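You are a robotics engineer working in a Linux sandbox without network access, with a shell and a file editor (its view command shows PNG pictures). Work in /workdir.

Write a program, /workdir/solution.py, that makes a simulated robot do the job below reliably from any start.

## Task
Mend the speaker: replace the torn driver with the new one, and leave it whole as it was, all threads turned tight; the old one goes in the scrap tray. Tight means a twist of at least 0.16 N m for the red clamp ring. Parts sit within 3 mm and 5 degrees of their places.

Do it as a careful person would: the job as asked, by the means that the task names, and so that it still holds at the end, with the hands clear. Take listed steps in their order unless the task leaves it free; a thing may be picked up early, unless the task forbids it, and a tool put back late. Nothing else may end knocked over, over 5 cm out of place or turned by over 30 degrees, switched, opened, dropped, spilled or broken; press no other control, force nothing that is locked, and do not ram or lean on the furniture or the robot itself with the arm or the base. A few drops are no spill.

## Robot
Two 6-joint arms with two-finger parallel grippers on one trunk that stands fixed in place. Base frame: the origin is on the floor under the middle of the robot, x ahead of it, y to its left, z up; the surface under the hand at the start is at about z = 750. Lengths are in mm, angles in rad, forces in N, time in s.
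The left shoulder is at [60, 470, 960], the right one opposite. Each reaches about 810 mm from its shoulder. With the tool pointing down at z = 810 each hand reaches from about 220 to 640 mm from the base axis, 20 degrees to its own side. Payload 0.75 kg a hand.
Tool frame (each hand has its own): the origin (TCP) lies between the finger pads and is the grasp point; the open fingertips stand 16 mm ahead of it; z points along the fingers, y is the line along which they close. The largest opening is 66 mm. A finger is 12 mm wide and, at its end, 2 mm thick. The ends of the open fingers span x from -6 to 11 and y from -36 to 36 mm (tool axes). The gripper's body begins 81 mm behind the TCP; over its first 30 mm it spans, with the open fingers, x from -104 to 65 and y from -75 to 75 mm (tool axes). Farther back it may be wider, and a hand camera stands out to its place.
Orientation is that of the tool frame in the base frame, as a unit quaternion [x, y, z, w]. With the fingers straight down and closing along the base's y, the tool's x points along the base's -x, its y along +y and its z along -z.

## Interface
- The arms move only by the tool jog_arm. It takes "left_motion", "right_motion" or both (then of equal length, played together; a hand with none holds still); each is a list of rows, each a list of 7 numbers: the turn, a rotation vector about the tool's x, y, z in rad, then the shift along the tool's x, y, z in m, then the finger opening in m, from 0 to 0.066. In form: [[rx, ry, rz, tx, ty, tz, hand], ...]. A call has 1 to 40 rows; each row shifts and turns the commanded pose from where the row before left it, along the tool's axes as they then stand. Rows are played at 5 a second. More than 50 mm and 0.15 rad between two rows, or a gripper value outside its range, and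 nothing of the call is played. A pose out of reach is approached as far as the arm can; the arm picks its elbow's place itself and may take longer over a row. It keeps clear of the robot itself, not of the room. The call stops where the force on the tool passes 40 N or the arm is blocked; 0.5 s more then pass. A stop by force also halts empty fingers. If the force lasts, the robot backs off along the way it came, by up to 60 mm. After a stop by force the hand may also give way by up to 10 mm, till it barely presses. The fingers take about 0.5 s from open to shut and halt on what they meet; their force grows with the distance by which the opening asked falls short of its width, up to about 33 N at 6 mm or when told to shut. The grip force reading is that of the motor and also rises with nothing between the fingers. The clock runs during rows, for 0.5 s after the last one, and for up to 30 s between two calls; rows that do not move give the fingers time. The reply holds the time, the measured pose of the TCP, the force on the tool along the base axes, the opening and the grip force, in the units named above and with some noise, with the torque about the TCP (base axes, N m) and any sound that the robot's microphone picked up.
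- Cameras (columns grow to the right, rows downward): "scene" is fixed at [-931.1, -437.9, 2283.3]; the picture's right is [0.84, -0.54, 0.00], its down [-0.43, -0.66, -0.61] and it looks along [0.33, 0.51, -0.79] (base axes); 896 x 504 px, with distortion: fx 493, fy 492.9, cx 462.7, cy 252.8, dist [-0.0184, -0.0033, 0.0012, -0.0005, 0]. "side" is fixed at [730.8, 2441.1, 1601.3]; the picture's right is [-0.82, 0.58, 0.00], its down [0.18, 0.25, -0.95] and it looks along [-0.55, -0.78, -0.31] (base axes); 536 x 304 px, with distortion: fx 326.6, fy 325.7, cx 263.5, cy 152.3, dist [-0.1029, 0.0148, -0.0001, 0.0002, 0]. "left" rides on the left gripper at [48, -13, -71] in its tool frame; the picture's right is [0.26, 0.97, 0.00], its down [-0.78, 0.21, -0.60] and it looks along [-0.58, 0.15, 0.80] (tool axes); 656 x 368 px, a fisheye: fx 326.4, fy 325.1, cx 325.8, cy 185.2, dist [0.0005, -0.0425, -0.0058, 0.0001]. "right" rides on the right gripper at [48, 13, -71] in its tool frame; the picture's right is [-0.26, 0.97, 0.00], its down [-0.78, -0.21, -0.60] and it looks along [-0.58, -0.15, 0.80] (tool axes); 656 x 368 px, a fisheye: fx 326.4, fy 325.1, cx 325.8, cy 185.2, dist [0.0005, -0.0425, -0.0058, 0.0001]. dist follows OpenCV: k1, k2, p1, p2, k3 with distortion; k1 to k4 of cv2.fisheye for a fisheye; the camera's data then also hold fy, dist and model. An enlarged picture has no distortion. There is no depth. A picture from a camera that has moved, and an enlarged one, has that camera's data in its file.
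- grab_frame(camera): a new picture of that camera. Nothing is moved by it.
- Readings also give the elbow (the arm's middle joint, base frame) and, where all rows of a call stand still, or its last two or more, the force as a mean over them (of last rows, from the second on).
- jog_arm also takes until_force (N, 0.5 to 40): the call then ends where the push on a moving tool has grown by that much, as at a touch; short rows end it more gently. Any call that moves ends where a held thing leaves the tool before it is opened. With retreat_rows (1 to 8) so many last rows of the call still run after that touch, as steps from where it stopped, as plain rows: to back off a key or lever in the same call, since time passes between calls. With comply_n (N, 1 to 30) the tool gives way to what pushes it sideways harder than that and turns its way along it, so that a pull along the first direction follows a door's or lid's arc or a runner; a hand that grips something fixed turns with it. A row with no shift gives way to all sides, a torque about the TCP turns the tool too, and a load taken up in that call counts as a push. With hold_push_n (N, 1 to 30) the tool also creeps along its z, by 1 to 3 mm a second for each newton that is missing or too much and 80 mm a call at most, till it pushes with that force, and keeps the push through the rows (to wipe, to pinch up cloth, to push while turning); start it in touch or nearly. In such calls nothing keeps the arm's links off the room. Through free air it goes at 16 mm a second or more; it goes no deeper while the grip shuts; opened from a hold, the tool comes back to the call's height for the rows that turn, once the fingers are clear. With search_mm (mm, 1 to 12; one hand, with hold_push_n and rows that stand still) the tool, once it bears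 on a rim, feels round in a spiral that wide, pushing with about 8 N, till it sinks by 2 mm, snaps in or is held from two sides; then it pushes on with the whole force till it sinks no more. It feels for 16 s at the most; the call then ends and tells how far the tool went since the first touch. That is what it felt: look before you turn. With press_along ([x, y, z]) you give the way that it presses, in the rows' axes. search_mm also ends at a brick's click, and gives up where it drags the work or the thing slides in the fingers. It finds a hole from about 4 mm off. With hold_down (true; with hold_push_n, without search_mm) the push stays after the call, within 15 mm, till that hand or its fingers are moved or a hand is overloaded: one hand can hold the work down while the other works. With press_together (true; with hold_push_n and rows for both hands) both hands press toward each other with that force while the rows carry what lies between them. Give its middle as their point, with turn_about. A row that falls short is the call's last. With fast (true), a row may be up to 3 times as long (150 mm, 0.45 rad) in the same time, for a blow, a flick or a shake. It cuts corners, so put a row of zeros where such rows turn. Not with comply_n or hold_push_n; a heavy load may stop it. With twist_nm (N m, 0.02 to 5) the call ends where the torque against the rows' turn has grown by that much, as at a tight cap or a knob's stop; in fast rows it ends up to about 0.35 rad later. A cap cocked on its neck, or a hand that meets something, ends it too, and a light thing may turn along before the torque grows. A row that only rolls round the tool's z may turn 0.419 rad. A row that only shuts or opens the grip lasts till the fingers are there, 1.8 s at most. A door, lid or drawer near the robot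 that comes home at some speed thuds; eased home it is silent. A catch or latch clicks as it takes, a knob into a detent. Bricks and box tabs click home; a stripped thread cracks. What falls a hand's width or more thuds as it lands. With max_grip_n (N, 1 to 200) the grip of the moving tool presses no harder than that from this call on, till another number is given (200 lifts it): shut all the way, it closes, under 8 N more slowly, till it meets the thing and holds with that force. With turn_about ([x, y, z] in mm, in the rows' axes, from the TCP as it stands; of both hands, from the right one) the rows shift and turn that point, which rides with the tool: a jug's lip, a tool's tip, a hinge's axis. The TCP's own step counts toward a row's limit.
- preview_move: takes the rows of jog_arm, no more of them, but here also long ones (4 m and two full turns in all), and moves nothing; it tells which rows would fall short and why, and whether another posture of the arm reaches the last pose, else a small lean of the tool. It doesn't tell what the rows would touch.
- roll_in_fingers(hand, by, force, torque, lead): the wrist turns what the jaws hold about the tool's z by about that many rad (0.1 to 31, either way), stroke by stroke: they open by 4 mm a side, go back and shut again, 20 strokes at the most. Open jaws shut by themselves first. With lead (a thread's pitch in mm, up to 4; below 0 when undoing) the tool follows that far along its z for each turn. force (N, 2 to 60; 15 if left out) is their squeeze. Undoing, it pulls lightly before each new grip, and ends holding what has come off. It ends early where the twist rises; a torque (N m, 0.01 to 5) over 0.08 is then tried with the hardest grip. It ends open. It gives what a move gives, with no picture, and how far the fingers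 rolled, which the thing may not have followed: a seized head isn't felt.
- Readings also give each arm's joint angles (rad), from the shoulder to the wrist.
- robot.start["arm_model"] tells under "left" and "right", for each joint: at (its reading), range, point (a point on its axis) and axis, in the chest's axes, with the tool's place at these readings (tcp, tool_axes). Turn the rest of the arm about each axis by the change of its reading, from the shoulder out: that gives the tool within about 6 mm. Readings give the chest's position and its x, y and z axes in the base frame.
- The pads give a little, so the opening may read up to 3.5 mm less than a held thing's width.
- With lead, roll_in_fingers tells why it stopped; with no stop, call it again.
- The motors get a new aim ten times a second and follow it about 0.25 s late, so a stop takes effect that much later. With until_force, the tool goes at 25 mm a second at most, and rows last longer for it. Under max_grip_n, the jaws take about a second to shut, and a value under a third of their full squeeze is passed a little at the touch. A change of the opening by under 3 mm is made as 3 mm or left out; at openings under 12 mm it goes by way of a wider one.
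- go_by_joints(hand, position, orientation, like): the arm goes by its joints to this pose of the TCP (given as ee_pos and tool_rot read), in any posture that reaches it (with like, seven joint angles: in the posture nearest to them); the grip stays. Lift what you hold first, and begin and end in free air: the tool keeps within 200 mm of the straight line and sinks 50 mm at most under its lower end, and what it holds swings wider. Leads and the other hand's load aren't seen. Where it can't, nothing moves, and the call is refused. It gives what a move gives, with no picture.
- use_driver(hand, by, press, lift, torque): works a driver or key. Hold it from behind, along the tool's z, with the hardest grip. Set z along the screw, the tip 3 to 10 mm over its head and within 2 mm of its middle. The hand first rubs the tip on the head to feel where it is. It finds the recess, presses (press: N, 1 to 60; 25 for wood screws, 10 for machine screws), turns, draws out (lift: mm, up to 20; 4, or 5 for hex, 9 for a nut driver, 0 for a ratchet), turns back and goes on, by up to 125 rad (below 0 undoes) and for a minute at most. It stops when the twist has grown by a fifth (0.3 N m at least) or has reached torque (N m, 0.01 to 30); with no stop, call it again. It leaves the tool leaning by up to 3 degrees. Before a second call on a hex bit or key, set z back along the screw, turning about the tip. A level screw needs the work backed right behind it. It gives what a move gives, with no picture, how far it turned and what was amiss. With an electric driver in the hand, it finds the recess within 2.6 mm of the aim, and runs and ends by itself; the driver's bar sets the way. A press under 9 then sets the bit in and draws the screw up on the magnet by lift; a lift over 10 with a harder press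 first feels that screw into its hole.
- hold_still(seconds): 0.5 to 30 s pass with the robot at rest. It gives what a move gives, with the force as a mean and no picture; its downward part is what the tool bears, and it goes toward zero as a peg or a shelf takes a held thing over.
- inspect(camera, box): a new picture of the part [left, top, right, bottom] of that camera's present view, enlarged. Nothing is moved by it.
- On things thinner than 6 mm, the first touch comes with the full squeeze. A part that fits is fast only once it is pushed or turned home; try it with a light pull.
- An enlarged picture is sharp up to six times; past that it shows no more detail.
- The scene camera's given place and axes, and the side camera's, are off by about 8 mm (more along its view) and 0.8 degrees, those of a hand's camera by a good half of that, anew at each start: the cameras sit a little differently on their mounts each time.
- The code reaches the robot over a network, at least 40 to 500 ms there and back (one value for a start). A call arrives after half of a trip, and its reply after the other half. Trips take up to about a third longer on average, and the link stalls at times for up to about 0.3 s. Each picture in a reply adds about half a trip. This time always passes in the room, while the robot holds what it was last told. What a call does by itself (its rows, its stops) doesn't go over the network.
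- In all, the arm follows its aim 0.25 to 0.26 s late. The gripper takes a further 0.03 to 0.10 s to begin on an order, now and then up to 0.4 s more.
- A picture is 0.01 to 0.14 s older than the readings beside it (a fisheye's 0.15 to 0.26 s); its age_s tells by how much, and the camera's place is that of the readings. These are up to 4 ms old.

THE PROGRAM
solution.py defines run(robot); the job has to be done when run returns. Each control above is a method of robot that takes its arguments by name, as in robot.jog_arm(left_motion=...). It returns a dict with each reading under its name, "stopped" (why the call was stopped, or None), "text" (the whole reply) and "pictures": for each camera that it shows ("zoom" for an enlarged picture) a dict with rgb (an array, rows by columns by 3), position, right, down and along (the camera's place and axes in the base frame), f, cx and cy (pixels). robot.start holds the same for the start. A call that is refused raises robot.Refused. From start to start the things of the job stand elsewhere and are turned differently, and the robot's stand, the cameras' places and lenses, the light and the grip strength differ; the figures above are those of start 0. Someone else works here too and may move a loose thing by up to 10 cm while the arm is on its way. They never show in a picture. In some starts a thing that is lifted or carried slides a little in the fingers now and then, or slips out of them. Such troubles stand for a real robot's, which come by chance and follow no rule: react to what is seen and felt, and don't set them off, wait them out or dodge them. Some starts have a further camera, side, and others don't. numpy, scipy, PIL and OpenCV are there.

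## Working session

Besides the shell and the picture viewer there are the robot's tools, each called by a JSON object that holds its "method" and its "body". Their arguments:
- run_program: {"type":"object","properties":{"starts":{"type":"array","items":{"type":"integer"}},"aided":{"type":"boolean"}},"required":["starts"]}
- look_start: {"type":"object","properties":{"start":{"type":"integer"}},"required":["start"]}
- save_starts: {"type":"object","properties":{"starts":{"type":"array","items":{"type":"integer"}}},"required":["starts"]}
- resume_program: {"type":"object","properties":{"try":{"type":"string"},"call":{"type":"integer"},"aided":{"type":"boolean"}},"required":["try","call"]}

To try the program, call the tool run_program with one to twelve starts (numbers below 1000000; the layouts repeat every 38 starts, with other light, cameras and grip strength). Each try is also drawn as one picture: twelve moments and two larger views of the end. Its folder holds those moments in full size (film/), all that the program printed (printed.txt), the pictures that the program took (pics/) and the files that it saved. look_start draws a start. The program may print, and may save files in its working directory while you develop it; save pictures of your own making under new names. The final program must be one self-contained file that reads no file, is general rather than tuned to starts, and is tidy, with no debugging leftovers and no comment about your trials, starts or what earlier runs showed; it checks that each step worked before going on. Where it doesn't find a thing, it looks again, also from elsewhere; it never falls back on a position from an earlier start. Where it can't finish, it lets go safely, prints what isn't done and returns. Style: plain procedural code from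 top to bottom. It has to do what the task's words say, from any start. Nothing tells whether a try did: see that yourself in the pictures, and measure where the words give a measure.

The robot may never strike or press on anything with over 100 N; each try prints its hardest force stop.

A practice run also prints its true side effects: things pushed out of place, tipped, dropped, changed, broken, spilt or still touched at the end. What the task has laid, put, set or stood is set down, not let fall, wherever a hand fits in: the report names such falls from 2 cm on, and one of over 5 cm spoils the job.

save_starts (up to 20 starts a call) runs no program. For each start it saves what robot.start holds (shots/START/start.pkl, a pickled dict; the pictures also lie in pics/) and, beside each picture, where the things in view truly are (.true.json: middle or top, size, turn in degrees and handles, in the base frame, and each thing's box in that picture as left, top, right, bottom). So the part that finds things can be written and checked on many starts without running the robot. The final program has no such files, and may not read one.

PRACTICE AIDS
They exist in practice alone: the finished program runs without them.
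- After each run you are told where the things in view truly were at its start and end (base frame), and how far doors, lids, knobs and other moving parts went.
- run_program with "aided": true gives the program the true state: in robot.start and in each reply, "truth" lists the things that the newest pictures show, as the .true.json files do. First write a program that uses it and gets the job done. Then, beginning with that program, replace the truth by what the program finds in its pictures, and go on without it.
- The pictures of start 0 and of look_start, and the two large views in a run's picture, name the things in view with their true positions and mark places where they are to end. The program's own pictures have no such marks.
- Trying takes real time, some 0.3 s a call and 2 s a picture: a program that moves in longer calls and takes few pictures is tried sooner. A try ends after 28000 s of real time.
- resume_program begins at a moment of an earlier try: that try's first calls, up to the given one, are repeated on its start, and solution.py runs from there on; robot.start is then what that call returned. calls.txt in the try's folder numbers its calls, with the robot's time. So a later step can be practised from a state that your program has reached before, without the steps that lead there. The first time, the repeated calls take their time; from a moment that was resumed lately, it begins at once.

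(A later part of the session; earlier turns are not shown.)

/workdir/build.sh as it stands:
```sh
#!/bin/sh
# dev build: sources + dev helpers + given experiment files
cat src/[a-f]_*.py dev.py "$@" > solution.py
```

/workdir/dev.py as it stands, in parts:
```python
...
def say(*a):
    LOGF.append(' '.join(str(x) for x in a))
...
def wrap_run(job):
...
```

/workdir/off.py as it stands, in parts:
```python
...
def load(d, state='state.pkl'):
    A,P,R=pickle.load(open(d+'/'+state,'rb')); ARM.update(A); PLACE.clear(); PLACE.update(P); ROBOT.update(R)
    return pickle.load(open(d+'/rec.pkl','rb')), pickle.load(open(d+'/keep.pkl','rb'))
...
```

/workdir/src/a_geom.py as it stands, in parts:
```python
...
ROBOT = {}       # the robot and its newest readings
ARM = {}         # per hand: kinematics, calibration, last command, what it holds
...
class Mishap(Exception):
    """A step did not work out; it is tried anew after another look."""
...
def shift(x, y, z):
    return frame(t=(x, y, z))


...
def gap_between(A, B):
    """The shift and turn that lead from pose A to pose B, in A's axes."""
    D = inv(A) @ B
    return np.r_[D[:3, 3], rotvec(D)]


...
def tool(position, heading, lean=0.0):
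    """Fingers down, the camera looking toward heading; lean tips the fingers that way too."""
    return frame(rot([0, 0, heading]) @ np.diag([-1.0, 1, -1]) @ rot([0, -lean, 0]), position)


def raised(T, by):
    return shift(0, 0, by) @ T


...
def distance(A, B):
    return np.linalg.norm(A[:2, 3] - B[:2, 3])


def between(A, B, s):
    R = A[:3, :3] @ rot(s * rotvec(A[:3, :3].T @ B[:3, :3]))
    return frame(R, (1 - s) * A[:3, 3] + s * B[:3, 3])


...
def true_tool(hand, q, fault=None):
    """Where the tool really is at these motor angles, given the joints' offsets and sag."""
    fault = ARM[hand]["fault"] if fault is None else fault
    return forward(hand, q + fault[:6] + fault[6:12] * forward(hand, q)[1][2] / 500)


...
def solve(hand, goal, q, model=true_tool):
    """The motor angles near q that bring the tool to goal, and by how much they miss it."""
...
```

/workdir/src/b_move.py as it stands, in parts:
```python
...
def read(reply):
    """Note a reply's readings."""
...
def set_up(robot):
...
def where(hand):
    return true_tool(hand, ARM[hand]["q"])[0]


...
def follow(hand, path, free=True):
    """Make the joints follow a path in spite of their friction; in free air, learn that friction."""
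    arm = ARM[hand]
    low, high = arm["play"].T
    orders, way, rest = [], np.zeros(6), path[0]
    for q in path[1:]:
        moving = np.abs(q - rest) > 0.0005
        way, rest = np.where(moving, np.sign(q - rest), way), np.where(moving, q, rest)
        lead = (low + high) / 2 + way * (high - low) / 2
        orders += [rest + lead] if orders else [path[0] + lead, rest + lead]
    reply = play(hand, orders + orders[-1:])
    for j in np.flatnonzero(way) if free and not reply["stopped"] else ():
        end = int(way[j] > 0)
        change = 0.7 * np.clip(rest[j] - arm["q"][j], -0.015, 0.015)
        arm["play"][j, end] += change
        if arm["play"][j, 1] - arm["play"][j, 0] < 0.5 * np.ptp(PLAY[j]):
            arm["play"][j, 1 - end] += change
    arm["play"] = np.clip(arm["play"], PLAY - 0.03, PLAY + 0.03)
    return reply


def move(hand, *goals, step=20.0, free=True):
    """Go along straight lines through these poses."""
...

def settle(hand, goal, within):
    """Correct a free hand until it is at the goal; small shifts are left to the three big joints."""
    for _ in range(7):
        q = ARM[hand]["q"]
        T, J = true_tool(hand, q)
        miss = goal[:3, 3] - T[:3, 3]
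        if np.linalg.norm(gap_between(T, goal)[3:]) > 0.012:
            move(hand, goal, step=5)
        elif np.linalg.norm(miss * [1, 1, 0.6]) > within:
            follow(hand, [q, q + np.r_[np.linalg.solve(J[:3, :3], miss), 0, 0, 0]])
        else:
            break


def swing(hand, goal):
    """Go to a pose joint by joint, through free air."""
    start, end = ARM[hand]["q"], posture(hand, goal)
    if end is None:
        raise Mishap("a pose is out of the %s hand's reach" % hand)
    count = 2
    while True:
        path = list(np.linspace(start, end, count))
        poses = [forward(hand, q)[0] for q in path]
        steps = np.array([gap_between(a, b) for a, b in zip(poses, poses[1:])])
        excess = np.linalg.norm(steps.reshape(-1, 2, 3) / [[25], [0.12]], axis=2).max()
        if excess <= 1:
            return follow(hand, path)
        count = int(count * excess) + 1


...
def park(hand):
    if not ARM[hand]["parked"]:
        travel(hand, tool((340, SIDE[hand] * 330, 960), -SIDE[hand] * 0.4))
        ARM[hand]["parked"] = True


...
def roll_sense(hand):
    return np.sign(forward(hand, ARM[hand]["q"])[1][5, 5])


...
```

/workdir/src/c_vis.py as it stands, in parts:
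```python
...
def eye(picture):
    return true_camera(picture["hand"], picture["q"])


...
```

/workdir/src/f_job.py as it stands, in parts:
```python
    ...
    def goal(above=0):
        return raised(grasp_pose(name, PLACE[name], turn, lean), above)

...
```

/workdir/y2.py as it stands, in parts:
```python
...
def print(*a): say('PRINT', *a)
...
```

```bash
cd /workdir; sed -n '255,392p' runs/019_start22/log.txt | cut -c1-215; sed -n '155,164p' runs/019_start33/log.txt | cut -c1-200;  grep "detect ring" runs/019_start33/log.txt | cut -c1-60 | tr '\n' ';' | sed 's/  */ /g'
```

```text
      detect new driver pic 43 0.96 1.00 [331.6 63.4 783.0 y0] moved [-0.42 -0.29  1.27]
      see new driver True true [328.0, 63.0, 769.0] top [757.0, 781.0] yaw -101.0 tilt 0 | err [3.62 0.38] -79.0
#252       moved l [332.4  62.7 805.4] err [-2.16 -0.12 -1.56] [-0.29  0.16  0.51] lead [ 4 14  0 -1  3  7] F [2.0, -2.3, 5.1] T [0.21, 0.24, -0.02] w 54.5 0.0
#254       moved l [333.9  62.5 807.8] err [-0.66 -0.3   0.76] [ 0.08 -0.11 -0.07] lead [  2  15 -14  -1   8   7] F [-6.7, 10.4, 1.6] T [-0.29, -0.09, 0.03] w 54.5 0.1
#254       settled l [333.9  62.5 807.8] err [-0.66 -0.3   0.76] [ 0.08 -0.11 -0.07] lead [  2  15 -14  -1   8   7] F [-6.7, 10.4, 1.6] T [-0.29, -0.09, 0.03] w 54.5 0.1
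#255       moved l [334.6  63.3 792. ] err [-0.01  0.44 -0.45] [ 0.03 -0.15 -0.09] lead [-2 16 -1  5  3  0] F [1.1, -2.2, 4.2] T [0.24, 0.2, 0.02] w 54.5 0.1
#255       settled l [334.6  63.3 792. ] err [-0.01  0.44 -0.45] [ 0.03 -0.15 -0.09] lead [-2 16 -1  5  3  0] F [1.1, -2.2, 4.2] T [0.24, 0.2, 0.02] w 54.5 0.1
#256       grip 0 l [334.4  63.7 791.1]  lead [-2 14 -1  5  3  0] F [-2.4, -0.7, 5.8] T [0.02, -0.03, 0.0] w 34.5 31.2
      see_held True [ 2.6  -0.61  8.08] tilt 0.4 [331.7 63.5 783.0 y0] {'name': 'new driver', 'centre': [328.0, 63.0, 769.0], 'size': [36.0, 36.0, 24.0], 'yaw': -101.0, 'tilt': 0, 'foot_top_z': [757.0, 781.0]}
#257 t465 >> fit_in left 0 (18)
#257 t465 >>> carry left [409.3 58.9 808.0 y7]
#258       moved l [333.7  64.1 851.5] err [-0.72  0.41 -0.59] [ 0.09  0.18 -0.05] lead [  1 -28 -15  -2   7   6] F [-0.3, 1.5, -7.4] T [-0.26, -0.18, 0.05] w 34.5 30.8
#259       moved l [411.8  58.3 849.2] err [-0.19 -0.97 -2.93] [ 0.02  0.27 -0.14] lead [-2  6 -8 -1  8 11] F [-12.1, 12.5, -0.1] T [-0.17, -0.23, -0.03] w 34.5 30.9
      see_held True [ 2.55 -0.58  8.2 ] tilt 0.3 [409.2 57.9 841.0 y6] {'name': 'new driver', 'centre': [406.0, 59.0, 827.0], 'size': [36.0, 36.0, 24.0], 'yaw': -94.0, 'tilt': 1, 'foot_top_z': [815.0, 839.0]}
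      detect housing pic 45 0.91 0.69 [413.6 36.1 789.0 y-79] moved [ 1.14 -0.11  0.01]
      see housing True true [410.0, 37.0, 777.0] top [757.0, 797.0] yaw -79.0 tilt 0 | err [ 3.59 -0.87] -0.1
#260 t471 >>> lower left [409.4 57.7 808.0 y7] (18)
#261       moved l [413.9  57.5 835.7] err [ 1.83 -0.66  1.51] [ 0.08 -0.23 -0.21] lead [ 1  5 15  0 -7 13] F [2.4, -2.6, 3.6] T [0.18, 0.26, -0.01] w 34.5 30.8
#263       moved l [411.5  57.7 831.7] err [-0.53 -0.46 -2.51] [-0.12  0.18 -0.08] lead [  1 -31 -11  -1   0  15] F [1.6, -1.9, -4.8] T [0.13, 0.04, -0.04] w 34.5 31.2
#267       moved l [411.8  57.8 836.7] err [-0.23 -0.38  2.47] [-0.13 -0.06  0.12] lead [  4 -30 -12  -5  -4  11] F [1.8, -2.7, -5.2] T [0.18, 0.29, 0.0] w 34.5 31.1
#268       settled l [412.9  56.9 837.8] err [ 0.79 -1.28  3.56] [-0.22 -0.11  0.09] lead [-2  9 -6 -2 -2  7] F [-11.5, 14.5, 0.2] T [-0.17, -0.25, 0.02] w 34.5 30.5
#269       moved l [412.8  57.4 816.2] err [ 0.7  -0.76  3.97] [-0.28 -0.18 -0.39] lead [ 1 14  5 -5 -6  9] F [2.5, -2.4, 10.5] T [0.4, 0.19, -0.02] w 34.5 30.9
#269 <<< lower = -0.03
#269 t484 >> let_go left
#271       grip 54 l [412.4  57.2 816.3]  lead [  1 -11  -2  -4   1  10] F [-2.1, 2.0, 0.0] T [-0.03, -0.16, 0.01] w 53.5 0.0
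#272       moved l [411.7  58.  832. ] err [-0.63  0.77 -0.79] [ 0.26  0.23 -0.02] lead [  1 -33  -7  -2   3   6] F [-0.7, 1.3, -6.0] T [-0.25, -0.14, 0.03] w 53.5 0.0
#272 t489 >> check_seated left new driver (2,2,2.50)
      detect new driver pic 46 0.88 1.00 [410.0 56.8 808.0 y6] moved [-0.21 -0.14  0.  ]
      see new driver True true [407.0, 58.0, 794.0] top [782.0, 806.0] yaw -95.0 tilt 0 | err [ 2.96 -1.2 ] -78.8
      detect housing pic 46 0.89 0.72 [413.6 35.6 788.8 y-79] moved [ 0.48 -0.07 -0.22]
      see housing True true [410.0, 37.0, 777.0] top [757.0, 797.0] yaw -80.0 tilt 0 | err [ 3.61 -1.35] 0.6
CHECKPOINT 273
#273 t489 > refit_ring
#273 t489 >> next_leg ring [409.6 57.3 810.3 y-79] (0.00)
#273 << next_leg = ((left,0.00,-3.05,[409.6 57.3 810.3 y125]),True)
#273 t489 >> find left housing
#274       moved l [410.9  59.1 864.5] err [-0.83  1.09 -0.49] [-0.06 -0.04 -0.02] lead [  1 -26 -21  -2  13  13] F [-0.8, 0.5, -5.8] T [-0.25, -0.13, 0.03] w 53.5 0.0
      detect housing pic 47 0.97 0.98 [413.7 37.2 789.0 y-79] moved [-1.48  0.33  0.15]
      see housing True true [410.0, 37.0, 777.0] top [757.0, 797.0] yaw -80.0 tilt 0 | err [3.66 0.16] 0.7
#276 t495 >> take left ring -3.05 0.00
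#276 t495 >>> find left ring -0.83
      detect ring pic 48 0.94 1.00 [357.8 141.1 778.1 y127] moved [1.61 0.46 0.25]
      see ring True true [354.0, 140.0, 766.0] top [757.0, 776.0] yaw -109.0 tilt 0 | err [3.79 1.06] 55.7
#280       moved l [356.  138.1 818.7] err [-1.83 -3.01 -0.34] [-0.23 -0.1  -0.38] lead [ 5 12  5  1  1 17] F [1.2, -2.5, 4.2] T [0.28, 0.17, -0.05] w 59.5 0.0
      detect ring pic 49 0.93 1.00 [357.8 140.4 777.8 y127] moved [-0.55  0.36 -0.25]
      see ring True true [354.0, 140.0, 766.0] top [757.0, 776.0] yaw -109.0 tilt 0 | err [3.83 0.41] 55.7
#282       moved l [357.5 141.3 801.4] err [-0.34  0.94 -0.45] [0.11 0.2  0.04] lead [ 3 12  4 -4 -3 18] F [1.5, -3.1, 4.8] T [0.22, 0.2, 0.01] w 59.5 0.1
#283       settled l [357.7 139.6 802.1] err [-0.1  -0.83  0.28] [-0.02 -0.01  0.12] lead [  6  -5 -13   1   5  10] F [-5.0, 5.7, -2.4] T [-0.26, -0.17, 0.04] w 59.5 0.1
#284       moved l [358.1 140.3 784.9] err [ 0.3  -0.12  2.08] [-0.08 -0.08  0.04] lead [ 3 17  4 -1 -5 11] F [1.8, -2.5, 4.1] T [0.25, 0.2, -0.03] w 59.5 0.0
#286       settled l [357.9 140.6 783.2] err [0.04 0.22 0.36] [0.17 0.26 0.14] lead [ 5 16  4 -1  3 13] F [1.8, -1.2, 3.6] T [-0.16, -0.04, 0.07] w 59.5 0.1
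#287       grip 0 l [357.8 141.  782.6]  lead [ 4 15  4  1  2 13] F [-0.5, -0.8, 4.9] T [-0.17, -0.29, 0.06] w 45.1 31.1
      see_held True [-0.74 -0.7   4.83] tilt 0.3 [357.8 140.0 777.8 y127] {'name': 'red clamp ring', 'centre': [354.0, 140.0, 766.0], 'size': [46.0, 46.0, 18.0], 'yaw': -109.0, 'tilt': 0, 'foot_top_z': [757.0, 776.0
#288 t510 >> fit_in left 4.80 (14)
#288 t510 >>> carry left [409.6 58.8 815.3 y125]
#289       moved l [357.5 140.9 842.1] err [-0.26 -0.06 -1.21] [0.34 0.3  0.02] lead [  4 -27  -3  -1   2  14] F [-0.1, 1.0, -7.2] T [-0.25, -0.13, 0.03] w 45.1 31.0
#290       moved l [408.5  59.8 839.1] err [-1.19  0.08 -4.18] [0.64 0.35 0.3 ] lead [ 4  4 -1  4  1  3] F [-11.3, 14.8, -0.9] T [-0.22, -0.21, 0.0] w 45.1 31.4
      see_held True [-0.62 -0.74  4.83] tilt 0.6 [408.3 59.0 834.3 y125] {'name': 'red clamp ring', 'centre': [405.0, 59.0, 823.0], 'size': [46.0, 46.0, 18.0], 'yaw': -110.0, 'tilt': 1, 'foot_top_z': [814.0, 833.0]}
      detect housing pic 51 0.88 0.57 [413.6 36.7 788.9 y-79] moved [ 0.42 -0.11 -0.02]
      see housing True true [410.0, 37.0, 777.0] top [757.0, 797.0] yaw -80.0 tilt 0 | err [ 3.64 -0.27] 0.7
#291 t516 >>> lower left [409.6 58.3 815.2 y125] (14)
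#292       moved l [408.8  59.7 834.5] err [-1.01  0.4   0.41] [ 0.24  0.1  -0.2 ] lead [ 0  8  9  5 -7  7] F [1.9, -3.1, 4.0] T [0.26, 0.15, 0.05] w 45.1 30.5
#296       moved l [409.   59.9 831.8] err [-0.77  0.7  -2.32] [0.35 0.41 0.12] lead [  0 -28  16   3 -13   5] F [9.3, -11.3, -0.8] T [0.28, 0.14, -0.05] w 45.1 30.7
#299       settled l [409.   59.9 833.2] err [-0.74  0.66 -0.86] [0.35 0.41 0.07] lead [  1 -30  -1   0  -5  12] F [1.7, -2.7, -4.5] T [-0.29, -0.17, 0.01] w 45.1 31.0
#300       moved l [409.4  60.8 819.5] err [-0.33  1.53  3.43] [ 0.19 -0.08  0.14] lead [  1  17  10   1 -16   9] F [4.3, -5.8, 13.8] T [0.33, 0.18, 0.0] w 44.9 30.0
#300 <<< lower = -0.58
#300 t529 >> screw_on left
#301       bear 6 l [409.3  61.  819.4]  lead [ 1 27  9  0  2 10] F [4.1, -2.4, 8.4] T [-0.35, -0.04, 0.01] w 44.8 30.3
#302       roll -2.70 q -2.704 tw 0.02 l [409.9  60.6 818.4]  lead [ 1 24 10  2  6  4] F [0.4, -1.2, 8.7] T [-0.04, -0.21, 0.07] w 44.5 29.3
#302 t534 >>> regrip_ring left 2.70
#304       grip 55 l [409.5  60.4 818.3]  lead [  0 -11   7   1  -3  12] F [-2.2, 2.3, -0.1] T [-0.08, -0.16, 0.01] w 54.6 0.0
#305       roll 2.70 q 2.690 tw 0.00 l [409.2  61.4 817.7]  lead [  1 -10   4   1  -3  10] F [-4.4, 7.1, -2.0] T [-0.28, -0.1, 0.01] w 54.6 0.1
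      detect ring pic 52 0.92 0.94 [408.3 60.5 814.8 y-29] moved [-0.6  -1.61  1.19]
      see ring True true [403.0, 62.0, 803.0] top [794.0, 813.0] yaw 94.0 tilt 0 | err [ 5.29 -1.53] 57.3
#307       moved l [407.5  61.3 816.7] err [-0.8   0.87 -3.01] [0.09 0.27 0.17] lead [  4 -33  10   1  -7   5] F [11.2, -12.3, -3.3] T [0.2, 0.08, -0.01] w 54.6 0.0
#310       settled l [408.1  60.7 819.9] err [-0.17  0.24  0.15] [-0.27 -0.03  0.18] lead [ 2 12  1 -1  0 12] F [2.7, -3.1, 3.7] T [0.24, 0.2, -0.02] w 54.6 0.0
#311       grip 0 l [408.   60.6 819.6]  lead [ 1 11  2 -1 -1 12] F [-4.2, 4.3, 4.6] T [-0.06, -0.26, 0.0] w 43.9 31.3
#312       bear 6 l [408.   60.8 819.6]  lead [ 2 28 12 -2 -2 12] F [-5.6, 5.8, 11.7] T [-0.25, -0.27, 0.03] w 43.9 31.1
#313       roll -2.70 q -2.700 tw 0.06 l [408.2  61.4 817.9]  lead [ 2 23 15  1 -4  0] F [-0.9, -0.1, 9.8] T [0.25, 0.13, 0.07] w 43.9 31.1
#313 t554 >>> regrip_ring left 2.70
#315       grip 55 l [407.8  61.4 817.8]  lead [  2 -10   6  -3  -5  16] F [-2.4, 2.1, -0.6] T [-0.02, -0.09, 0.01] w 54.9 0.0
#316       roll 2.70 q 2.683 tw 0.00 l [407.9  62.  817.4]  lead [  2 -10   3  -1  -3  17] F [-3.3, 2.9, 0.5] T [-0.05, -0.16, -0.06] w 54.9 0.1
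      detect ring pic 53 0.84 0.95 [407.6 60.9 813.1 y-29] moved [-0.82  0.06 -1.61]
      see ring True true [403.0, 62.0, 802.0] top [793.0, 811.0] yaw 144.0 tilt 0 | err [ 4.6  -1.08] 7.3
#319       settled l [407.3  61.1 818. ] err [-0.31  0.15 -0.18] [ 0.33 -0.1   0.25] lead [ -3 -10  -4   2  -3   7] F [-5.9, 6.1, -1.9] T [-0.28, -0.13, 0.05] w 54.9 0.1
#320       grip 0 l [407.9  61.3 818.3]  lead [ -2 -10  -4   2  -3   9] F [-4.0, 4.6, 0.0] T [-0.19, -0.14, 0.01] w 44.2 31.0
#321       bear 6 l [408.3  61.4 818.1]  lead [ 0 27 12  1 -2 10] F [-5.1, 5.8, 10.9] T [-0.3, -0.09, 0.03] w 44.2 31.3
#322       roll -2.70 q -2.702 tw 0.03 l [409.  62. 816.]  lead [ 1 25  8  3  6  2] F [-0.5, 1.4, 6.3] T [-0.27, -0.32, 0.02] w 43.7 29.2
#322 t574 >>> regrip_ring left 2.70
#324       grip 55 l [408.9  61.8 815.9]  lead [  0 -10   4  -3  -2  14] F [-2.1, 1.1, -0.8] T [-0.07, -0.14, 0.02] w 54.7 0.1
#325       roll 2.70 q 2.684 tw 0.00 l [409.2  64.  815.6]  lead [  2 -10   3   0  -8  16] F [-2.2, 2.9, -0.5] T [0.09, 0.04, -0.02] w 54.7 0.1
      detect ring pic 54 0.81 0.93 [408.5 61.7 811.9 y-29] moved [ 0.47  1.11 -1.24]
      see ring True true [404.0, 63.0, 801.0] top [792.0, 810.0] yaw -162.0 tilt 0 | err [ 4.54 -1.33] -46.7
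#327       moved l [409.2  61.6 817.2] err [ 0.61 -0.05  0.26] [ 0.09 -0.1  -0.3 ] lead [ -1 -32  -1   4 -10   9] F [-0.2, 0.0, -5.3] T [0.22, 0.09, -0.01] w 54.7 0.0
#327       settled l [409.2  61.6 817.2] err [ 0.61 -0.05  0.26] [ 0.09 -0.1  -0.3 ] lead [ -1 -32  -1   4 -10   9] F [-0.2, 0.0, -5.3] T [0.22, 0.09, -0.01] w 54.7 0.0
#328       grip 0 l [409.1  60.7 818.1]  lead [ -1 -31   1   2 -10   9] F [2.9, -2.3, -1.0] T [0.19, 0.14, -0.02] w 44.9 30.7
#329       bear 6 l [409.   60.9 817.6]  lead [ 0 27 12  0 -2 13] F [-5.7, 6.2, 9.8] T [-0.29, -0.28, -0.03] w 44.8 30.6
#330       roll 1.69 q 1.689 tw 0.03 l [407.1  61.  816.9]  lead [-2 27 10 -3 -6  6] F [-0.6, -2.2, 13.7] T [0.16, 0.06, 0.05] w 44.5 29.5
   #333 jog_arm stopped in row 9 (left hand): the torque grew by the amount asked; the commanded pose is now the measured one ['stopped in row 9 (left hand): the torque grew by the amount asked; the commanded pose i
#333       roll -2.70 q -2.684 tw 0.09 l [408.6  62.  813.7]  lead [0 0 0 0 0 0] F [-1.6, 1.4, 0.0] T [0.0, -0.2, -0.03] w 43.7 27.0
#333 t612 >>> regrip_ring left 0
#335       grip 55 l [408.4  62.  813.7]  lead [-1 -9  4  0 -2  8] F [-2.9, 2.5, -0.2] T [-0.07, -0.17, 0.01] w 54.7 0.1
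#336       roll 0.00 q -0.007 tw 0.01 l [408.6  63.8 812.2]  lead [ 1 -8 -3  2  1  7] F [-0.6, -0.4, -1.6] T [0.01, -0.1, -0.07] w 54.7 0.2
      detect ring pic 55 0.81 0.98 [405.1 63.4 810.8 y0] moved [-3.83 -0.14 -1.08]
      see ring True true [402.0, 63.0, 800.0] top [790.0, 809.0] yaw -102.0 tilt 0 | err [3.11 0.38] -78.0
PRINT Once more: the ring is not where it was
#337 t617 > clear_hands
#339       grip 66 l [408.8  63.5 812.4]  lead [ 0 -9  5  0 -1 -1] F [-1.3, 1.4, -0.8] T [-0.06, -0.15, -0.02] w 65.7 0.1
#340       moved l [407.5  64.8 865.9] err [-1.31  1.27  0.94] [0.08 0.07 0.98] lead [ -1 -25 -11   0   5  -9] F [-1.7, 0.4, -6.5] T [-0.24, -0.16, 0.0] w 65.7 0.0
#341 t627 > refit_ring
#341 t627 >> next_leg ring [409.6 58.3 810.4 y-79] (0.00)
#341 << next_leg = ((left,0.00,-0.87,[409.6 58.3 810.4 y0]),True)
#341 t627 >> find left housing
      detect housing pic 56 0.98 1.00 [407.0 42.2 788.8 y-86] moved [-6.63 -5.55 -0.1 ]
      see housing True true [403.0, 41.0, 777.0] top [757.0, 797.0] yaw -87.0 tilt 0 | err [3.95 1.21] 0.7
#343 t633 >> take left ring -0.87 0.00
#343 t633 >>> find left ring -0.87
      detect ring pic 57 0.92 1.00 [405.3 64.1 810.4 y0] moved [ 0.2   0.68 -0.4 ]
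      see ring True true [402.0, 63.0, 800.0] top [790.0, 809.0] yaw -102.0 tilt 0 | err [3.31 1.06] -78.0
#347       moved l [405.7  64.2 851. ] err [ 0.41  0.13 -0.44] [-0.06  0.09 -0.05] lead [ 4 16  6 -5 -2 -3] F [2.7, -2.4, 4.3] T [0.22, 0.18, 0.01] w 59.7 0.2
      detect ring pic 58 0.82 1.00 [405.3 63.6 810.6 y0] moved [-0.02 -0.5   0.19]
      see ring True true [402.0, 63.0, 800.0] top [790.0, 809.0] yaw -102.0 tilt 0 | err [3.3  0.56] -78.0
#349       moved l [405.9  63.2 833.4] err [ 0.56 -0.34 -1.25] [ 0.26 -0.16  0.41] lead [ 2 11 11  1 -4 -3] F [3.2, -2.5, 4.2] T [0.27, 0.17, -0.03] w 59.7 0.1
#349       settled l [405.9  63.2 833.4] err [ 0.56 -0.34 -1.25] [ 0.26 -0.16  0.41] lead [ 2 11 11  1 -4 -3] F [3.2, -2.5, 4.2] T [0.27, 0.17, -0.03] w 59.7 0.1
#350       moved l [404.5  64.  816. ] err [-0.76  0.41  0.34] [ 0.19  0.36 -0.52] lead [  0  11  14   1 -12   0] F [0.3, -0.9, 3.4] T [0.24, 0.12, -0.01] w 59.7 0.1
#353       moved l [403.2  63.7 813.5] err [-2.11  0.12 -2.13] [0.15 0.11 0.03] lead [  3 -25   2   0   1  -3] F [6.4, -6.8, -3.8] T [-0.04, 0.01, -0.01] w 59.7 0.1
#355       settled l [405.1  64.1 816.5] err [-0.21  0.51  0.85] [-0.08  0.04  0.11] lead [ -1  14 -11   0   4  -3] F [-8.2, 8.4, 1.9] T [0.15, 0.04, 0.0] w 59.7 0.0
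#356       grip 0 l [406.2  63.2 816.5]  lead [-1 10 -3 -1  1  1] F [0.5, -0.2, 3.1] T [0.34, 0.19, -0.03] w 44.3 30.8
      see_held True [-0.74 -0.83  6.44] tilt 0.5 [406.1 62.1 810.0 y0] {'name': 'red clamp ring', 'centre': [403.0, 62.0, 800.0], 'size': [46.0, 46.0, 18.0], 'yaw': -102.0, 'tilt': 0, 'foot_top_z': [790.0, 809.0]}
#357 t649 >> fit_in left 4.80 (14)
#357 t649 >>> carry left [405.5 64.2 815.1 y0]
#358       moved l [405.4  62.7 839.1] err [-0.81 -0.58 -5.68] [0.6  0.47 0.09] lead [ -1 -41   2   2  -2 -10] F [-0.4, 1.1, -7.9] T [-0.23, -0.11, -0.03] w 44.3 30.4
#359       moved l [404.2  65.6 838.8] err [-1.51  0.36 -5.94] [ 0.61  0.64 -0.37] lead [ -3 -39  11  -2  -4  -5] F [10.7, -12.1, -5.6] T [0.07, 0.1, 0.01] w 44.3 31.0
      see_held True [-0.77 -0.81  6.5 ] tilt 0.6 [404.0 64.6 832.3 y-0] {'name': 'red clamp ring', 'centre': [401.0, 65.0, 822.0], 'size': [46.0, 46.0, 18.0], 'yaw': -102.0, 'tilt': 1, 'foot_top_z': [812.0, 832.0]}
      detect housing pic 60 0.76 0.74 [498.8 182.8 786.7 y-79] moved [-134.32  100.79   -2.12]
      see housing True true [402.0, 44.0, 799.0] top [778.0, 821.0] yaw -87.0 tilt 1 | err [ 96.75 138.83] 8.0
PRINT Once more: the housing is not where it was
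#360 t653 > clear_hands
#360 t653 >> spot_aside left
#144       grip 0 r [ 361.6 -115.2  816.4]  lead [  2 -31   6   8  -5  -6] F [5.2, 5.8, -0.6] T [0.36, -0.16, 0.02] w 44.6 32.5
#145       bear 3 r [ 361.3 -115.3  816.2]  lead [-1 12  4 10  0 -6] F [0.0, -0.9, 8.6] T [-0.07, 0.04, 0.01] w 44.6 33.1
#146       roll 2.70 q 2.683 tw 0.10 r [ 362.1 -115.4  816.3]  lead [  2   9  10   8  -6 -17] F [2.0, 1.8, 9.9] T [-0.26, 0.26, -0.12] w 43.9 31.1
#146 t285 >>> regrip_ring right -2.70
#148       grip 55 r [ 361.8 -116.2  816.7]  lead [ -1 -14   2  10  -7  -5] F [-4.0, -6.2, -2.6] T [0.24, -0.14, -0.03] w 55.1 0.1
#149       roll -2.70 q -2.705 tw 0.00 r [ 362.5 -115.8  817.5]  lead [  1 -13   4   8  -7  -5] F [-0.8, -1.0, 1.3] T [-0.18, 0.1, 0.04] w 55.1 0.0
      detect ring pic 31 0.79 0.97 [361.7 -115.8 812.5 y-180] moved [ 1.07 -1.17  1.33]
      see ring True true [365.0, -121.0, 802.0] top [793.0, 811.0] yaw 163.0 tilt 0 | err [-3.26  5.22] 17.0
PRINT Once more: the ring is not where it was
#150 t291 > clear_hands
 detect ring pic 25 0.92 1.00 [361.0 -116.5 810.5 y-90]; detect ring pic 26 0.97 1.00 [360.8 -116.1 810.0 y-90]; detect ring pic 28 0.77 0.97 [362.6 -115.7 809.8 y-90]; detect ring pic 30 0.80 0.96 [362.9 -114.7 811.2 y-90]; detect ring pic 31 0.79 0.97 [361.7 -115.8 812.5 y-180; detect ring pic 33 0.90 1.00 [360.5 -117.3 813.0 y-89]; detect ring pic 34 0.96 1.00 [360.0 -117.1 812.3 y-89]; detect ring pic 36 0.74 0.98 [361.1 -115.4 812.4 y-0] ; detect ring pic 38 0.95 1.00 [360.2 -116.7 812.7 y-89]; detect ring pic 39 0.97 1.00 [359.3 -116.5 812.2 y-89]; detect ring pic 41 0.78 1.00 [361.0 -115.1 812.5 y-0] ; detect ring pic 43 0.93 1.00 [360.2 -116.6 812.9 y-89]; detect ring pic 44 0.93 1.00 [359.7 -116.3 812.4 y-89]; detect ring pic 46 0.79 0.98 [360.6 -115.4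 812.4 y-89]; detect ring pic 48 0.77 0.97 [359.0 -115.6 813.7 y-0] ; detect ring pic 50 0.93 1.00 [357.2 -116.7 814.0 y-89]; detect ring pic 51 0.94 1.00 [357.3 -117.1 813.8 y-89]; detect ring pic 53 0.78 1.00 [359.0 -115.7 813.8 y-89]; detect ring pic 55 0.80 0.97 [358.6 -116.1 814.6 y-89]; detect ring pic 56 0.79 0.97 [358.5 -116.1 814.5 y0] m; detect ring pic 58 0.93 1.00 [357.3 -117.8 814.8 y-89]; detect ring pic 59 0.94 1.00 [356.9 -117.1 814.4 y-89]; detect ring pic 61 0.78 1.00 [358.7 -114.6 814.6 y-89]; detect ring pic 63 0.80 0.94 [359.0 -114.0 814.3 y-89]; detect ring pic 64 0.83 0.97 [359.7 -113.4 814.5 y0] m;
```

```bash
cd /workdir; cat > /tmp/t.py <<'EOF'
import pickle,numpy as np
np.set_printoptions(precision=0,suppress=True,linewidth=200)
R=pickle.load(open('/workdir/runs/019_start22/rec.pkl','rb'))
J=[0,1,3,4,5,6]
for a,b,c in zip(R,R[1:],R[2:]):
    if 257<=b['call']<=269 or 289<=b['call']<=300:
        q0=np.array(a['left_joint angles'])[J]; q1=np.array(b['left_joint angles'])[J]
        o0=b['order']['left']; o1=c['order']['left']
        print(b['call'],'dt %.1f'%(b['time']-a['time']),'dorder',1000*(o1-o0),'dq',1000*(q1-q0),'lead',1000*(o1-q1))
# lead at the end of moves by direction, as a function of reach
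import collections
for run in ('019_start22','019_start33','018_start0'):
  R=pickle.load(open('/workdir/runs/%s/rec.pkl'%run,'rb'))
  for h in ('left','right'):
    rows=[]
    for a,b,c in zip(R,R[1:],R[2:]):
        q0=np.array(a[h+'_joint angles'])[J]; q1=np.array(b[h+'_joint angles'])[J]; o1=c['order'][h]
        rows.append(np.r_[1000*(q1-q0),1000*(o1-q1)])
    rows=np.array(rows)
    out=[]
    for j in range(6):
        for lo,hi in ((-1e9,-12),(-12,-1),(1,12),(12,1e9)):
            m=(rows[:,j]>lo)&(rows[:,j]<=hi); v=rows[m,6+j]
            out.append('%3.0f~%-2.0f'%(np.median(v),1.48*np.median(abs(v-np.median(v)))) if len(v) else '  --  ')
        out.append('|')
    print(run[4:],h[0],*out)
EOF
python /tmp/t.py
```

```text
258 dt 3.9 dorder [   3. -142.  -56.   -5.  150.    4.] dq [   0. -102.  -42.    2.  146.   -2.] lead [  0. -27. -15.  -2.   7.   6.]
259 dt 2.2 dorder [-119.  225. -337.    8.  157.   -0.] dq [-117.  192. -345.    7.  157.   -5.] lead [-2.  7. -7. -1.  8. 11.]
261 dt 1.8 dorder [  2.  18.  32.  -4. -51.   2.] dq [  0.  20.  10.  -5. -36.   0.] lead [ 1.  5. 15.  0. -7. 13.]
262 dt 1.2 dorder [  4. -15.   2.   1.   9.  -6.] dq [ 0.  0. 18.  0. -2. -3.] lead [  5. -11.  -0.   1.   4.   9.]
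263 dt 1.3 dorder [ -3. -20. -14.   6. -14.   8.] dq [  0.   0.  -4.   8. -10.   3.] lead [  1. -31. -11.  -1.  -0.  15.]
264 dt 1.2 dorder [-4. -5. 17. -1.  3. -7.] dq [-2. -2.  0.  0.  5.  0.] lead [ -1. -34.   6.  -2.  -2.   7.]
265 dt 1.2 dorder [  3.  -1. -18.   0.   5.  -0.] dq [  0.   0. -14.   0.   7.   0.] lead [  2. -35.   2.  -2.  -3.   7.]
266 dt 1.1 dorder [ 0. 21. 18.  0.  6. -0.] dq [ 0.  0. 23.  0. -2.  0.] lead [  2. -13.  -3.  -2.   5.   7.]
267 dt 1.5 dorder [  4. -23. -20.  -6. -11.   9.] dq [  3.  -7. -10.  -3.  -2.   5.] lead [  3. -29. -13.  -5.  -5.  11.]
268 dt 1.2 dorder [-6. 41. -2.  3.  6. -5.] dq [-1.  3. -9.  0.  4. -1.] lead [-2.  9. -6. -2. -2.  7.]
269 dt 3.2 dorder [  3.  31.  36.  -3. -58.  -8.] dq [  0.  27.  26.   0. -54.  -9.] lead [ 1. 14.  5. -5. -6.  9.]
289 dt 3.9 dorder [  -0. -153.  -48.   -2.  160.    2.] dq [   1. -112.  -40.    0.  161.    1.] lead [  3. -26.  -4.  -1.   1.  14.]
290 dt 2.4 dorder [  31.  350. -571.    5.  263.   -5.] dq [  30.  320. -574.    0.  262.    6.] lead [ 4.  4. -1.  4.  2.  3.]
292 dt 1.6 dorder [ -4.   6.  23.   1. -30.  -5.] dq [  0.   1.  14.   0. -21.  -9.] lead [-0.  9.  8.  5. -8.  7.]
293 dt 1.2 dorder [ -1.   3. -17.  -4.   6.   5.] dq [-4.  6. -5.  0.  2.  0.] lead [ 3.  6. -4.  1. -3. 12.]
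294 dt 1.2 dorder [  4. -28.  -2.   0.   2.  -0.] dq [  4.   0. -11.  -2.   8.   3.] lead [  3. -22.   5.   3.  -9.   9.]
295 dt 1.3 dorder [-4. 32. 11. -2.  8.  3.] dq [0. 1. 6. 0. 2. 4.] lead [-0.  8. 11.  1. -3.  8.]
296 dt 1.2 dorder [ -2. -36.  10.   7. -20.  -7.] dq [ -2.   0.   5.   5. -10.  -4.] lead [ -0. -28.  16.   3. -13.   5.]
297 dt 1.2 dorder [  2.  -1. -15.  -3.   9.   6.] dq [ 0.  0.  0.  0.  1. -1.] lead [  1. -29.   1.   0.  -5.  13.]
298 dt 1.3 dorder [-0. -2. -2. -0.  1. -1.] dq [ 0.  0. -2.  0.  0.  0.] lead [  1. -30.   1.   0.  -4.  12.]
299 dt 1.2 dorder [-0. -1. -2. -0.  1. -0.] dq [ 0. -1.  0.  0.  2.  0.] lead [  1. -30.  -1.   0.  -5.  12.]
300 dt 2.4 dorder [  0.  58.  38.  -5. -57.   0.] dq [  0.  10.  28.  -5. -45.   3.] lead [  1.  18.   9.   1. -17.   9.]
start22 l  -1~3   -0~3    1~3    3~2  | -28~6  -24~17  11~8   13~3  |  -8~9   -4~8    4~6    5~5  |  -2~4   -0~2   -2~3   -1~6  |  -6~5   -0~6   -3~3    4~4  |   1~4    7~8    6~5    7~7  |
start22 r  -2~3   -2~3    1~2    3~1  | -31~7  -11~13  10~3    8~4  |   1~7   -0~5    4~5    8~7  |  -1~3    1~7   -3~7    3~10 |  -8~5   -1~3   -3~6   -0~7  |  -3~6    1~5   -3~6    4~3  |
start33 l   1~4    0~4    1~1    2~1  | -19~15  -3~9   10~1   12~5  |   2~13   1~2   -3~6    2~5  |  -1~7    6~9    4~10   2~1  |  -2~3    0~3    3~7    7~8  |  -4~3   -6~12  -8~3    1~13 |
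start33 r  -3~2   -0~2    2~2    1~3  | -28~10 -28~13   6~5    6~3  |  -7~4   -3~7    7~5    9~4  |   6~5   10~3    9~2    5~3  |  -9~6   -5~6   -6~4   -0~4  | -10~6   -5~3   -7~3   -1~2  |
start0 l  -1~4   -1~4   -0~3    4~2  | -20~4  -15~8   14~7   15~3  |  -8~5   -1~6    7~6    8~2  |  -1~4    1~7   -1~2    2~9  |  -7~2   -3~3   -6~2    0~4  |  -5~8    2~3   -2~11   5~8  |
start0 r  -1~3    1~2   -6~2    3~3  | -18~5  -13~7   11~5   13~3  |  -7~6  -10~5    4~2    7~2  |   2~6   -5~6    6~2    5~9  |  -5~2   -1~2   -2~1    3~3  |  -3~3   -4~6  -15~4    7~3  |
```

```bash
cd /workdir; python - <<'EOF'
s=open('src/b_move.py').read()
a=s.index('def settle('); b=s.index('def swing(')
s=s[:a]+'''def creep(hand, goal, step=2.5, free=False):
    """Go a short way by waist, shoulder and wrist alone: the elbow moves in jerks too coarse for that."""
    path, start = [ARM[hand]["q"]], where(hand)
    count = int(np.linalg.norm(goal[:3, 3] - start[:3, 3]) / step) + 1
    for k in range(1, count + 1):
        q = path[-1].copy()
        T, J = true_tool(hand, q)
        J, miss = J[:3, [0, 1, 4]], between(start, goal, k / count)[:3, 3] - T[:3, 3]
        q[[0, 1, 4]] += np.linalg.solve(J.T @ J + 20 ** 2 * np.eye(3), J.T @ miss)
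        path.append(q)
    turn = gap_between(true_tool(hand, path[-1])[0], goal)[5]
    if free and abs(turn) > 0.005:
        path[-1][5] += turn * np.sign(J_roll(hand))
    return follow(hand, path, free)


def settle(hand, goal, within, height=2.5):
    """Correct a hand in free air until it is this close to the goal sideways, and in height."""
    for _ in range(6):
        T = where(hand)
        above, turn = T[2, 3] - goal[2, 3], np.abs(gap_between(T, goal)[3:])
        if above > 8:
            raise Mishap("the hand came down on something")
        if turn[:2].max() > 0.02:
            move(hand, goal, step=5)
        elif distance(T, goal) > within or abs(above) > height or turn[2] > 0.01:
            creep(hand, raised(goal, above) if abs(above) < height else goal, free=True)
        else:
            break


'''+s[b:]
s=s.replace("turn * np.sign(J_roll(hand))","-turn * roll_sense(hand)")
s=s.replace("path[-1][5] += -turn * roll_sense(hand)","path[-1][5] -= turn * roll_sense(hand)")
s=s.replace("change = 0.7 * np.clip","change = 0.5 * np.clip")
open('src/b_move.py','w').write(s)
EOF
cat > y3.py <<'EOF'
def job(robot):
    set_up(robot); rng = np.random.default_rng(1)
    park('right'); h = 'left'
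    for k in range(12):
        r = (430, 520, 575)[k % 3]; b = rng.uniform(-0.95, -0.5)
        G = tool((60 + r * np.cos(b), 470 + r * np.sin(b), 850), b + rng.uniform(-1, 1))
        swing(h, raised(shift(*rng.uniform(-40, 10, 2), 0) @ G, 25)); move(h, raised(G, 15), step=15)
        move(h, G, step=5); e0 = where(h)[:3, 3] - G[:3, 3]; n = ROBOT['calls']
        settle(h, G, 0.6); e1 = where(h)[:3, 3] - G[:3, 3]; n = ROBOT['calls'] - n
        creep(h, raised(G, -7)); e2 = where(h)[:3, 3] - raised(G, -7)[:3, 3]
        creep(h, raised(G, -22)); e3 = where(h)[:3, 3] - raised(G, -22)[:3, 3]
        say(r, e0, 'settle', n, e1, 'entry', e2, 'end', e3, np.degrees(gap_between(where(h), G)[3:]), (ARM[h]['play'] * 1000).round().astype(int).tolist())
run = wrap_run(job)
EOF
./build.sh y3.py
```

```text
(no output)
```

{"method": "run_program", "body": {"starts": [22,33], "aided": true}}

```text
start 22: the program ran to its end; ended at 193 s after 104 calls; force stops 0; side effects: none; picture: runs/020_start22/film.png
truly, at the start (base frame, mm): black speaker housing middle [413.0, 30.0, 777.0], turned -80.0 degrees; new driver middle [328.0, 63.0, 769.0], turned -101.0 degrees; grey speaker grille middle [413.0, 30.0, 800.0], turned -80.0 degrees; scrap top [418.0, -215.0, 761.0], turned -90.0 degrees; scrap tray middle [418.0, -215.0, 768.0], turned -90.0 degrees; teal kit board middle [448.0, -5.0, 758.0], turned -90.0 degrees
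truly, at the end (base frame, mm): black speaker housing middle [413.0, 30.0, 777.0], turned -80.0 degrees; new driver middle [328.0, 63.0, 769.0], turned -101.0 degrees; grey speaker grille middle [413.0, 30.0, 800.0], turned -80.0 degrees; scrap top [418.0, -215.0, 761.0], turned -90.0 degrees; teal kit board middle [448.0, -5.0, 758.0], turned -90.0 degrees; leaflet middle [736.0, 2.0, 883.0], turned -87.0 degrees; scrap tray middle [418.0, -215.0, 768.0], turned -90.0 degrees; yellow cloth middle [704.0, 422.0, 772.0], its own corners [[594.0, 391.0, 751.0], [717.0, 386.0, 751.0], [748.0, 503.0, 751.0], [675.0, 368.0, 772.0]], 18% lying open; coils carton middle [608.0, 434.0, 556.0], turned -91.0 degrees; sockets carton middle [728.0, 434.0, 553.0], turned -95.0 degrees

start 33: the program ran to its end; ended at 39 s after 20 calls; force stops 0; side effects: none; picture: runs/020_start33/film.png
truly, at the start (base frame, mm): black speaker housing middle [405.0, -137.0, 777.0], turned -116.0 degrees; new driver middle [317.0, 13.0, 769.0], turned -79.0 degrees; grey speaker grille middle [405.0, -137.0, 800.0], turned -116.0 degrees; scrap top [408.0, -306.0, 761.0], turned -90.0 degrees; scrap tray middle [408.0, -306.0, 768.0], turned -90.0 degrees; teal kit board middle [438.0, -96.0, 758.0], turned -90.0 degrees; leaflet middle [741.0, -113.0, 883.0], turned -88.0 degrees
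truly, at the end (base frame, mm): black speaker housing middle [405.0, -137.0, 777.0], turned -116.0 degrees; new driver middle [317.0, 13.0, 769.0], turned -79.0 degrees; grey speaker grille middle [405.0, -137.0, 800.0], turned -116.0 degrees; scrap top [408.0, -306.0, 761.0], turned -90.0 degrees; scrap tray middle [408.0, -306.0, 768.0], turned -90.0 degrees; teal kit board middle [438.0, -96.0, 758.0], turned -90.0 degrees; leaflet middle [741.0, -113.0, 883.0], turned -88.0 degrees; yellow cloth middle [704.0, 322.0, 772.0], its own corners [[594.0, 291.0, 751.0], [718.0, 285.0, 751.0], [748.0, 402.0, 751.0], [675.0, 268.0, 772.0]], 18% lying open; coils carton middle [608.0, 334.0, 556.0], turned -91.0 degrees; sockets carton middle [728.0, 334.0, 553.0], turned -95.0 degrees
~^^^^^^^^^^^^
  File "solution.py", line 1526, in job
    settle(h, G, 0.6); e1 = where(h)[:3, 3] - G[:3, 3]; n = ROBOT['calls'] - n
    ~~~~~~^^^^^^^^^^^
  File "solution.py", line 306, in settle
    raise Mishap("the hand came down on something")
<run_path>.Mishap: the hand came down on something
```

```bash
cd /workdir; cat runs/020_start22/log.txt runs/020_start33/log.txt
```

```text
430 [-0.72  0.46 -0.67] settle 1 [-0.49 -0.16 -0.81] entry [ 0.26 -0.5  -1.1 ] end [ 0.17 -0.59 -1.2 ] [ 0.48 -0.88  0.27] [[0, 4], [-26, 14], [-12, 7], [-7, 4], [-6, 5], [1, 10]]
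520 [ 1.05  1.18 -2.52] settle 6 [-0.23 -0.68  1.25] entry [ 1.53 -0.7  -0.87] end [ 1.24 -0.5   0.37] [-0.33 -1.39  0.16] [[-2, 3], [-31, 11], [-13, 8], [-4, 3], [-6, 1], [1, 9]]
575 [ 1.3  -0.59 -0.7 ] settle 3 [ 0.46 -0.1  -0.6 ] entry [ 0.98 -1.15  2.15] end [ 1.45 -1.25  2.84] [-0.58 -0.23 -0.07] [[-2, 2], [-35, 2], [-6, 14], [-6, 3], [-7, 2], [-1, 7]]
430 [-1.04  1.1   0.75] settle 3 [ 0.07 -0.06 -0.35] entry [ 0.57 -0.38  3.03] end [-0.27  0.28  1.72] [-0.03 -0.36 -0.23] [[-3, 2], [-33, 7], [-4, 12], [-5, 1], [-2, 4], [-3, 5]]
520 [-0.71  1.69 -1.38] settle 3 [-0.03 -0.36  0.14] entry [ 0.98 -1.56  0.86] end [ 0.87 -1.27  0.14] [-0.24 -0.71  0.04] [[-2, 3], [-33, 9], [-7, 10], [-2, 4], [-9, 4], [-2, 5]]
575 [-0.26 -2.5   1.62] settle 4 [0.38 0.14 2.33] entry [ 1.85 -1.56  2.75] end [ 1.45 -2.45  4.  ] [-1.19  0.09  0.26] [[-3, 1], [-33, 0], [3, 24], [-6, 4], [-16, 1], [-2, 4]]
430 [-1.85 -0.14 -0.26] settle 6 [ 0.29 -0.33 -1.02] entry [ 0.27 -0.86  1.9 ] end [-0.15 -0.86  2.19] [-0.99 -0.49  0.48] [[-1, 5], [-29, 7], [-3, 12], [-14, 4], [-3, 5], [4, 14]]
520 [-1.82  0.78  0.08] settle 2 [-0.25 -0.48  0.09] entry [1.27 0.43 0.55] end [ 0.31 -0.49  1.11] [ 0.36 -0.44 -0.16] [[-4, 2], [-28, 12], [-9, 5], [-6, 4], [-5, 6], [0, 7]]
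575 [ 0.3  -0.88 -0.72] settle 1 [ 0.05 -0.08  1.19] entry [ 1.08 -1.89  0.41] end [ 1.97 -2.48  1.98] [ 0.04 -0.4  -0.12] [[-3, 2], [-28, 9], [-8, 8], [-5, 3], [-10, -2], [-1, 3]]
430 [ 1.06 -1.28  3.79] settle 2 [ 0.19  0.48 -0.32] entry [ 1.07 -1.06  0.8 ] end [ 0.58 -0.64 -1.04] [ 0.07 -1.16  0.17] [[-4, 0], [-19, 15], [-8, 3], [-1, 4], [-4, 4], [-3, 3]]
520 [ 0.63  0.23 -3.01] settle 6 [ 0.04 -0.2  -1.18] entry [ 1.05 -0.63 -0.03] end [ 1.32 -1.09  1.9 ] [ 0.57 -0.78 -0.06] [[-3, 2], [-32, 8], [-8, 14], [-7, 1], [-9, 4], [-3, 3]]
575 [ 0.98 -1.65  0.69] settle 6 [ 1.05 -1.03  3.67] entry [ 1.49  0.1  -0.28] end [ 0.63 -1.41 -0.7 ] [-0.39 -0.41 -0.23] [[-4, 2], [-32, 4], [4, 12], [-7, -2], [-14, -3], [0, 5]]
430 [ 0.45 -0.59 -0.61] settle 1 [ 0.03  0.09 -0.6 ] entry [ 0.44 -0.42  1.66] end [ 0.61 -0.7   1.51] [ 0.33 -0.5  -0.07] [[-3, 3], [-27, 13], [-8, 7], [-11, -2], [-2, 5], [2, 11]]
520 [-0.69  0.07  2.12] settle 1 [-0.43  0.25  2.12] entry [-0.55 -0.63 -2.7 ] end [ 0.18 -0.79  0.87] [-0.36 -0.48  0.52] [[-3, 2], [-26, 18], [-10, 0], [-8, -1], [-1, 6], [-3, 11]]
Traceback (most recent call last):
  File "solution.py", line 1476, in run
    job(spy(robot))
    ~~~^^^^^^^^^^^^
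  File "solution.py", line 1526, in job
    settle(h, G, 0.6); e1 = where(h)[:3, 3] - G[:3, 3]; n = ROBOT['calls'] - n
    ~~~~~~^^^^^^^^^^^
  File "solution.py", line 306, in settle
    raise Mishap("the hand came down on something")
<run_path>.Mishap: the hand came down on something
```

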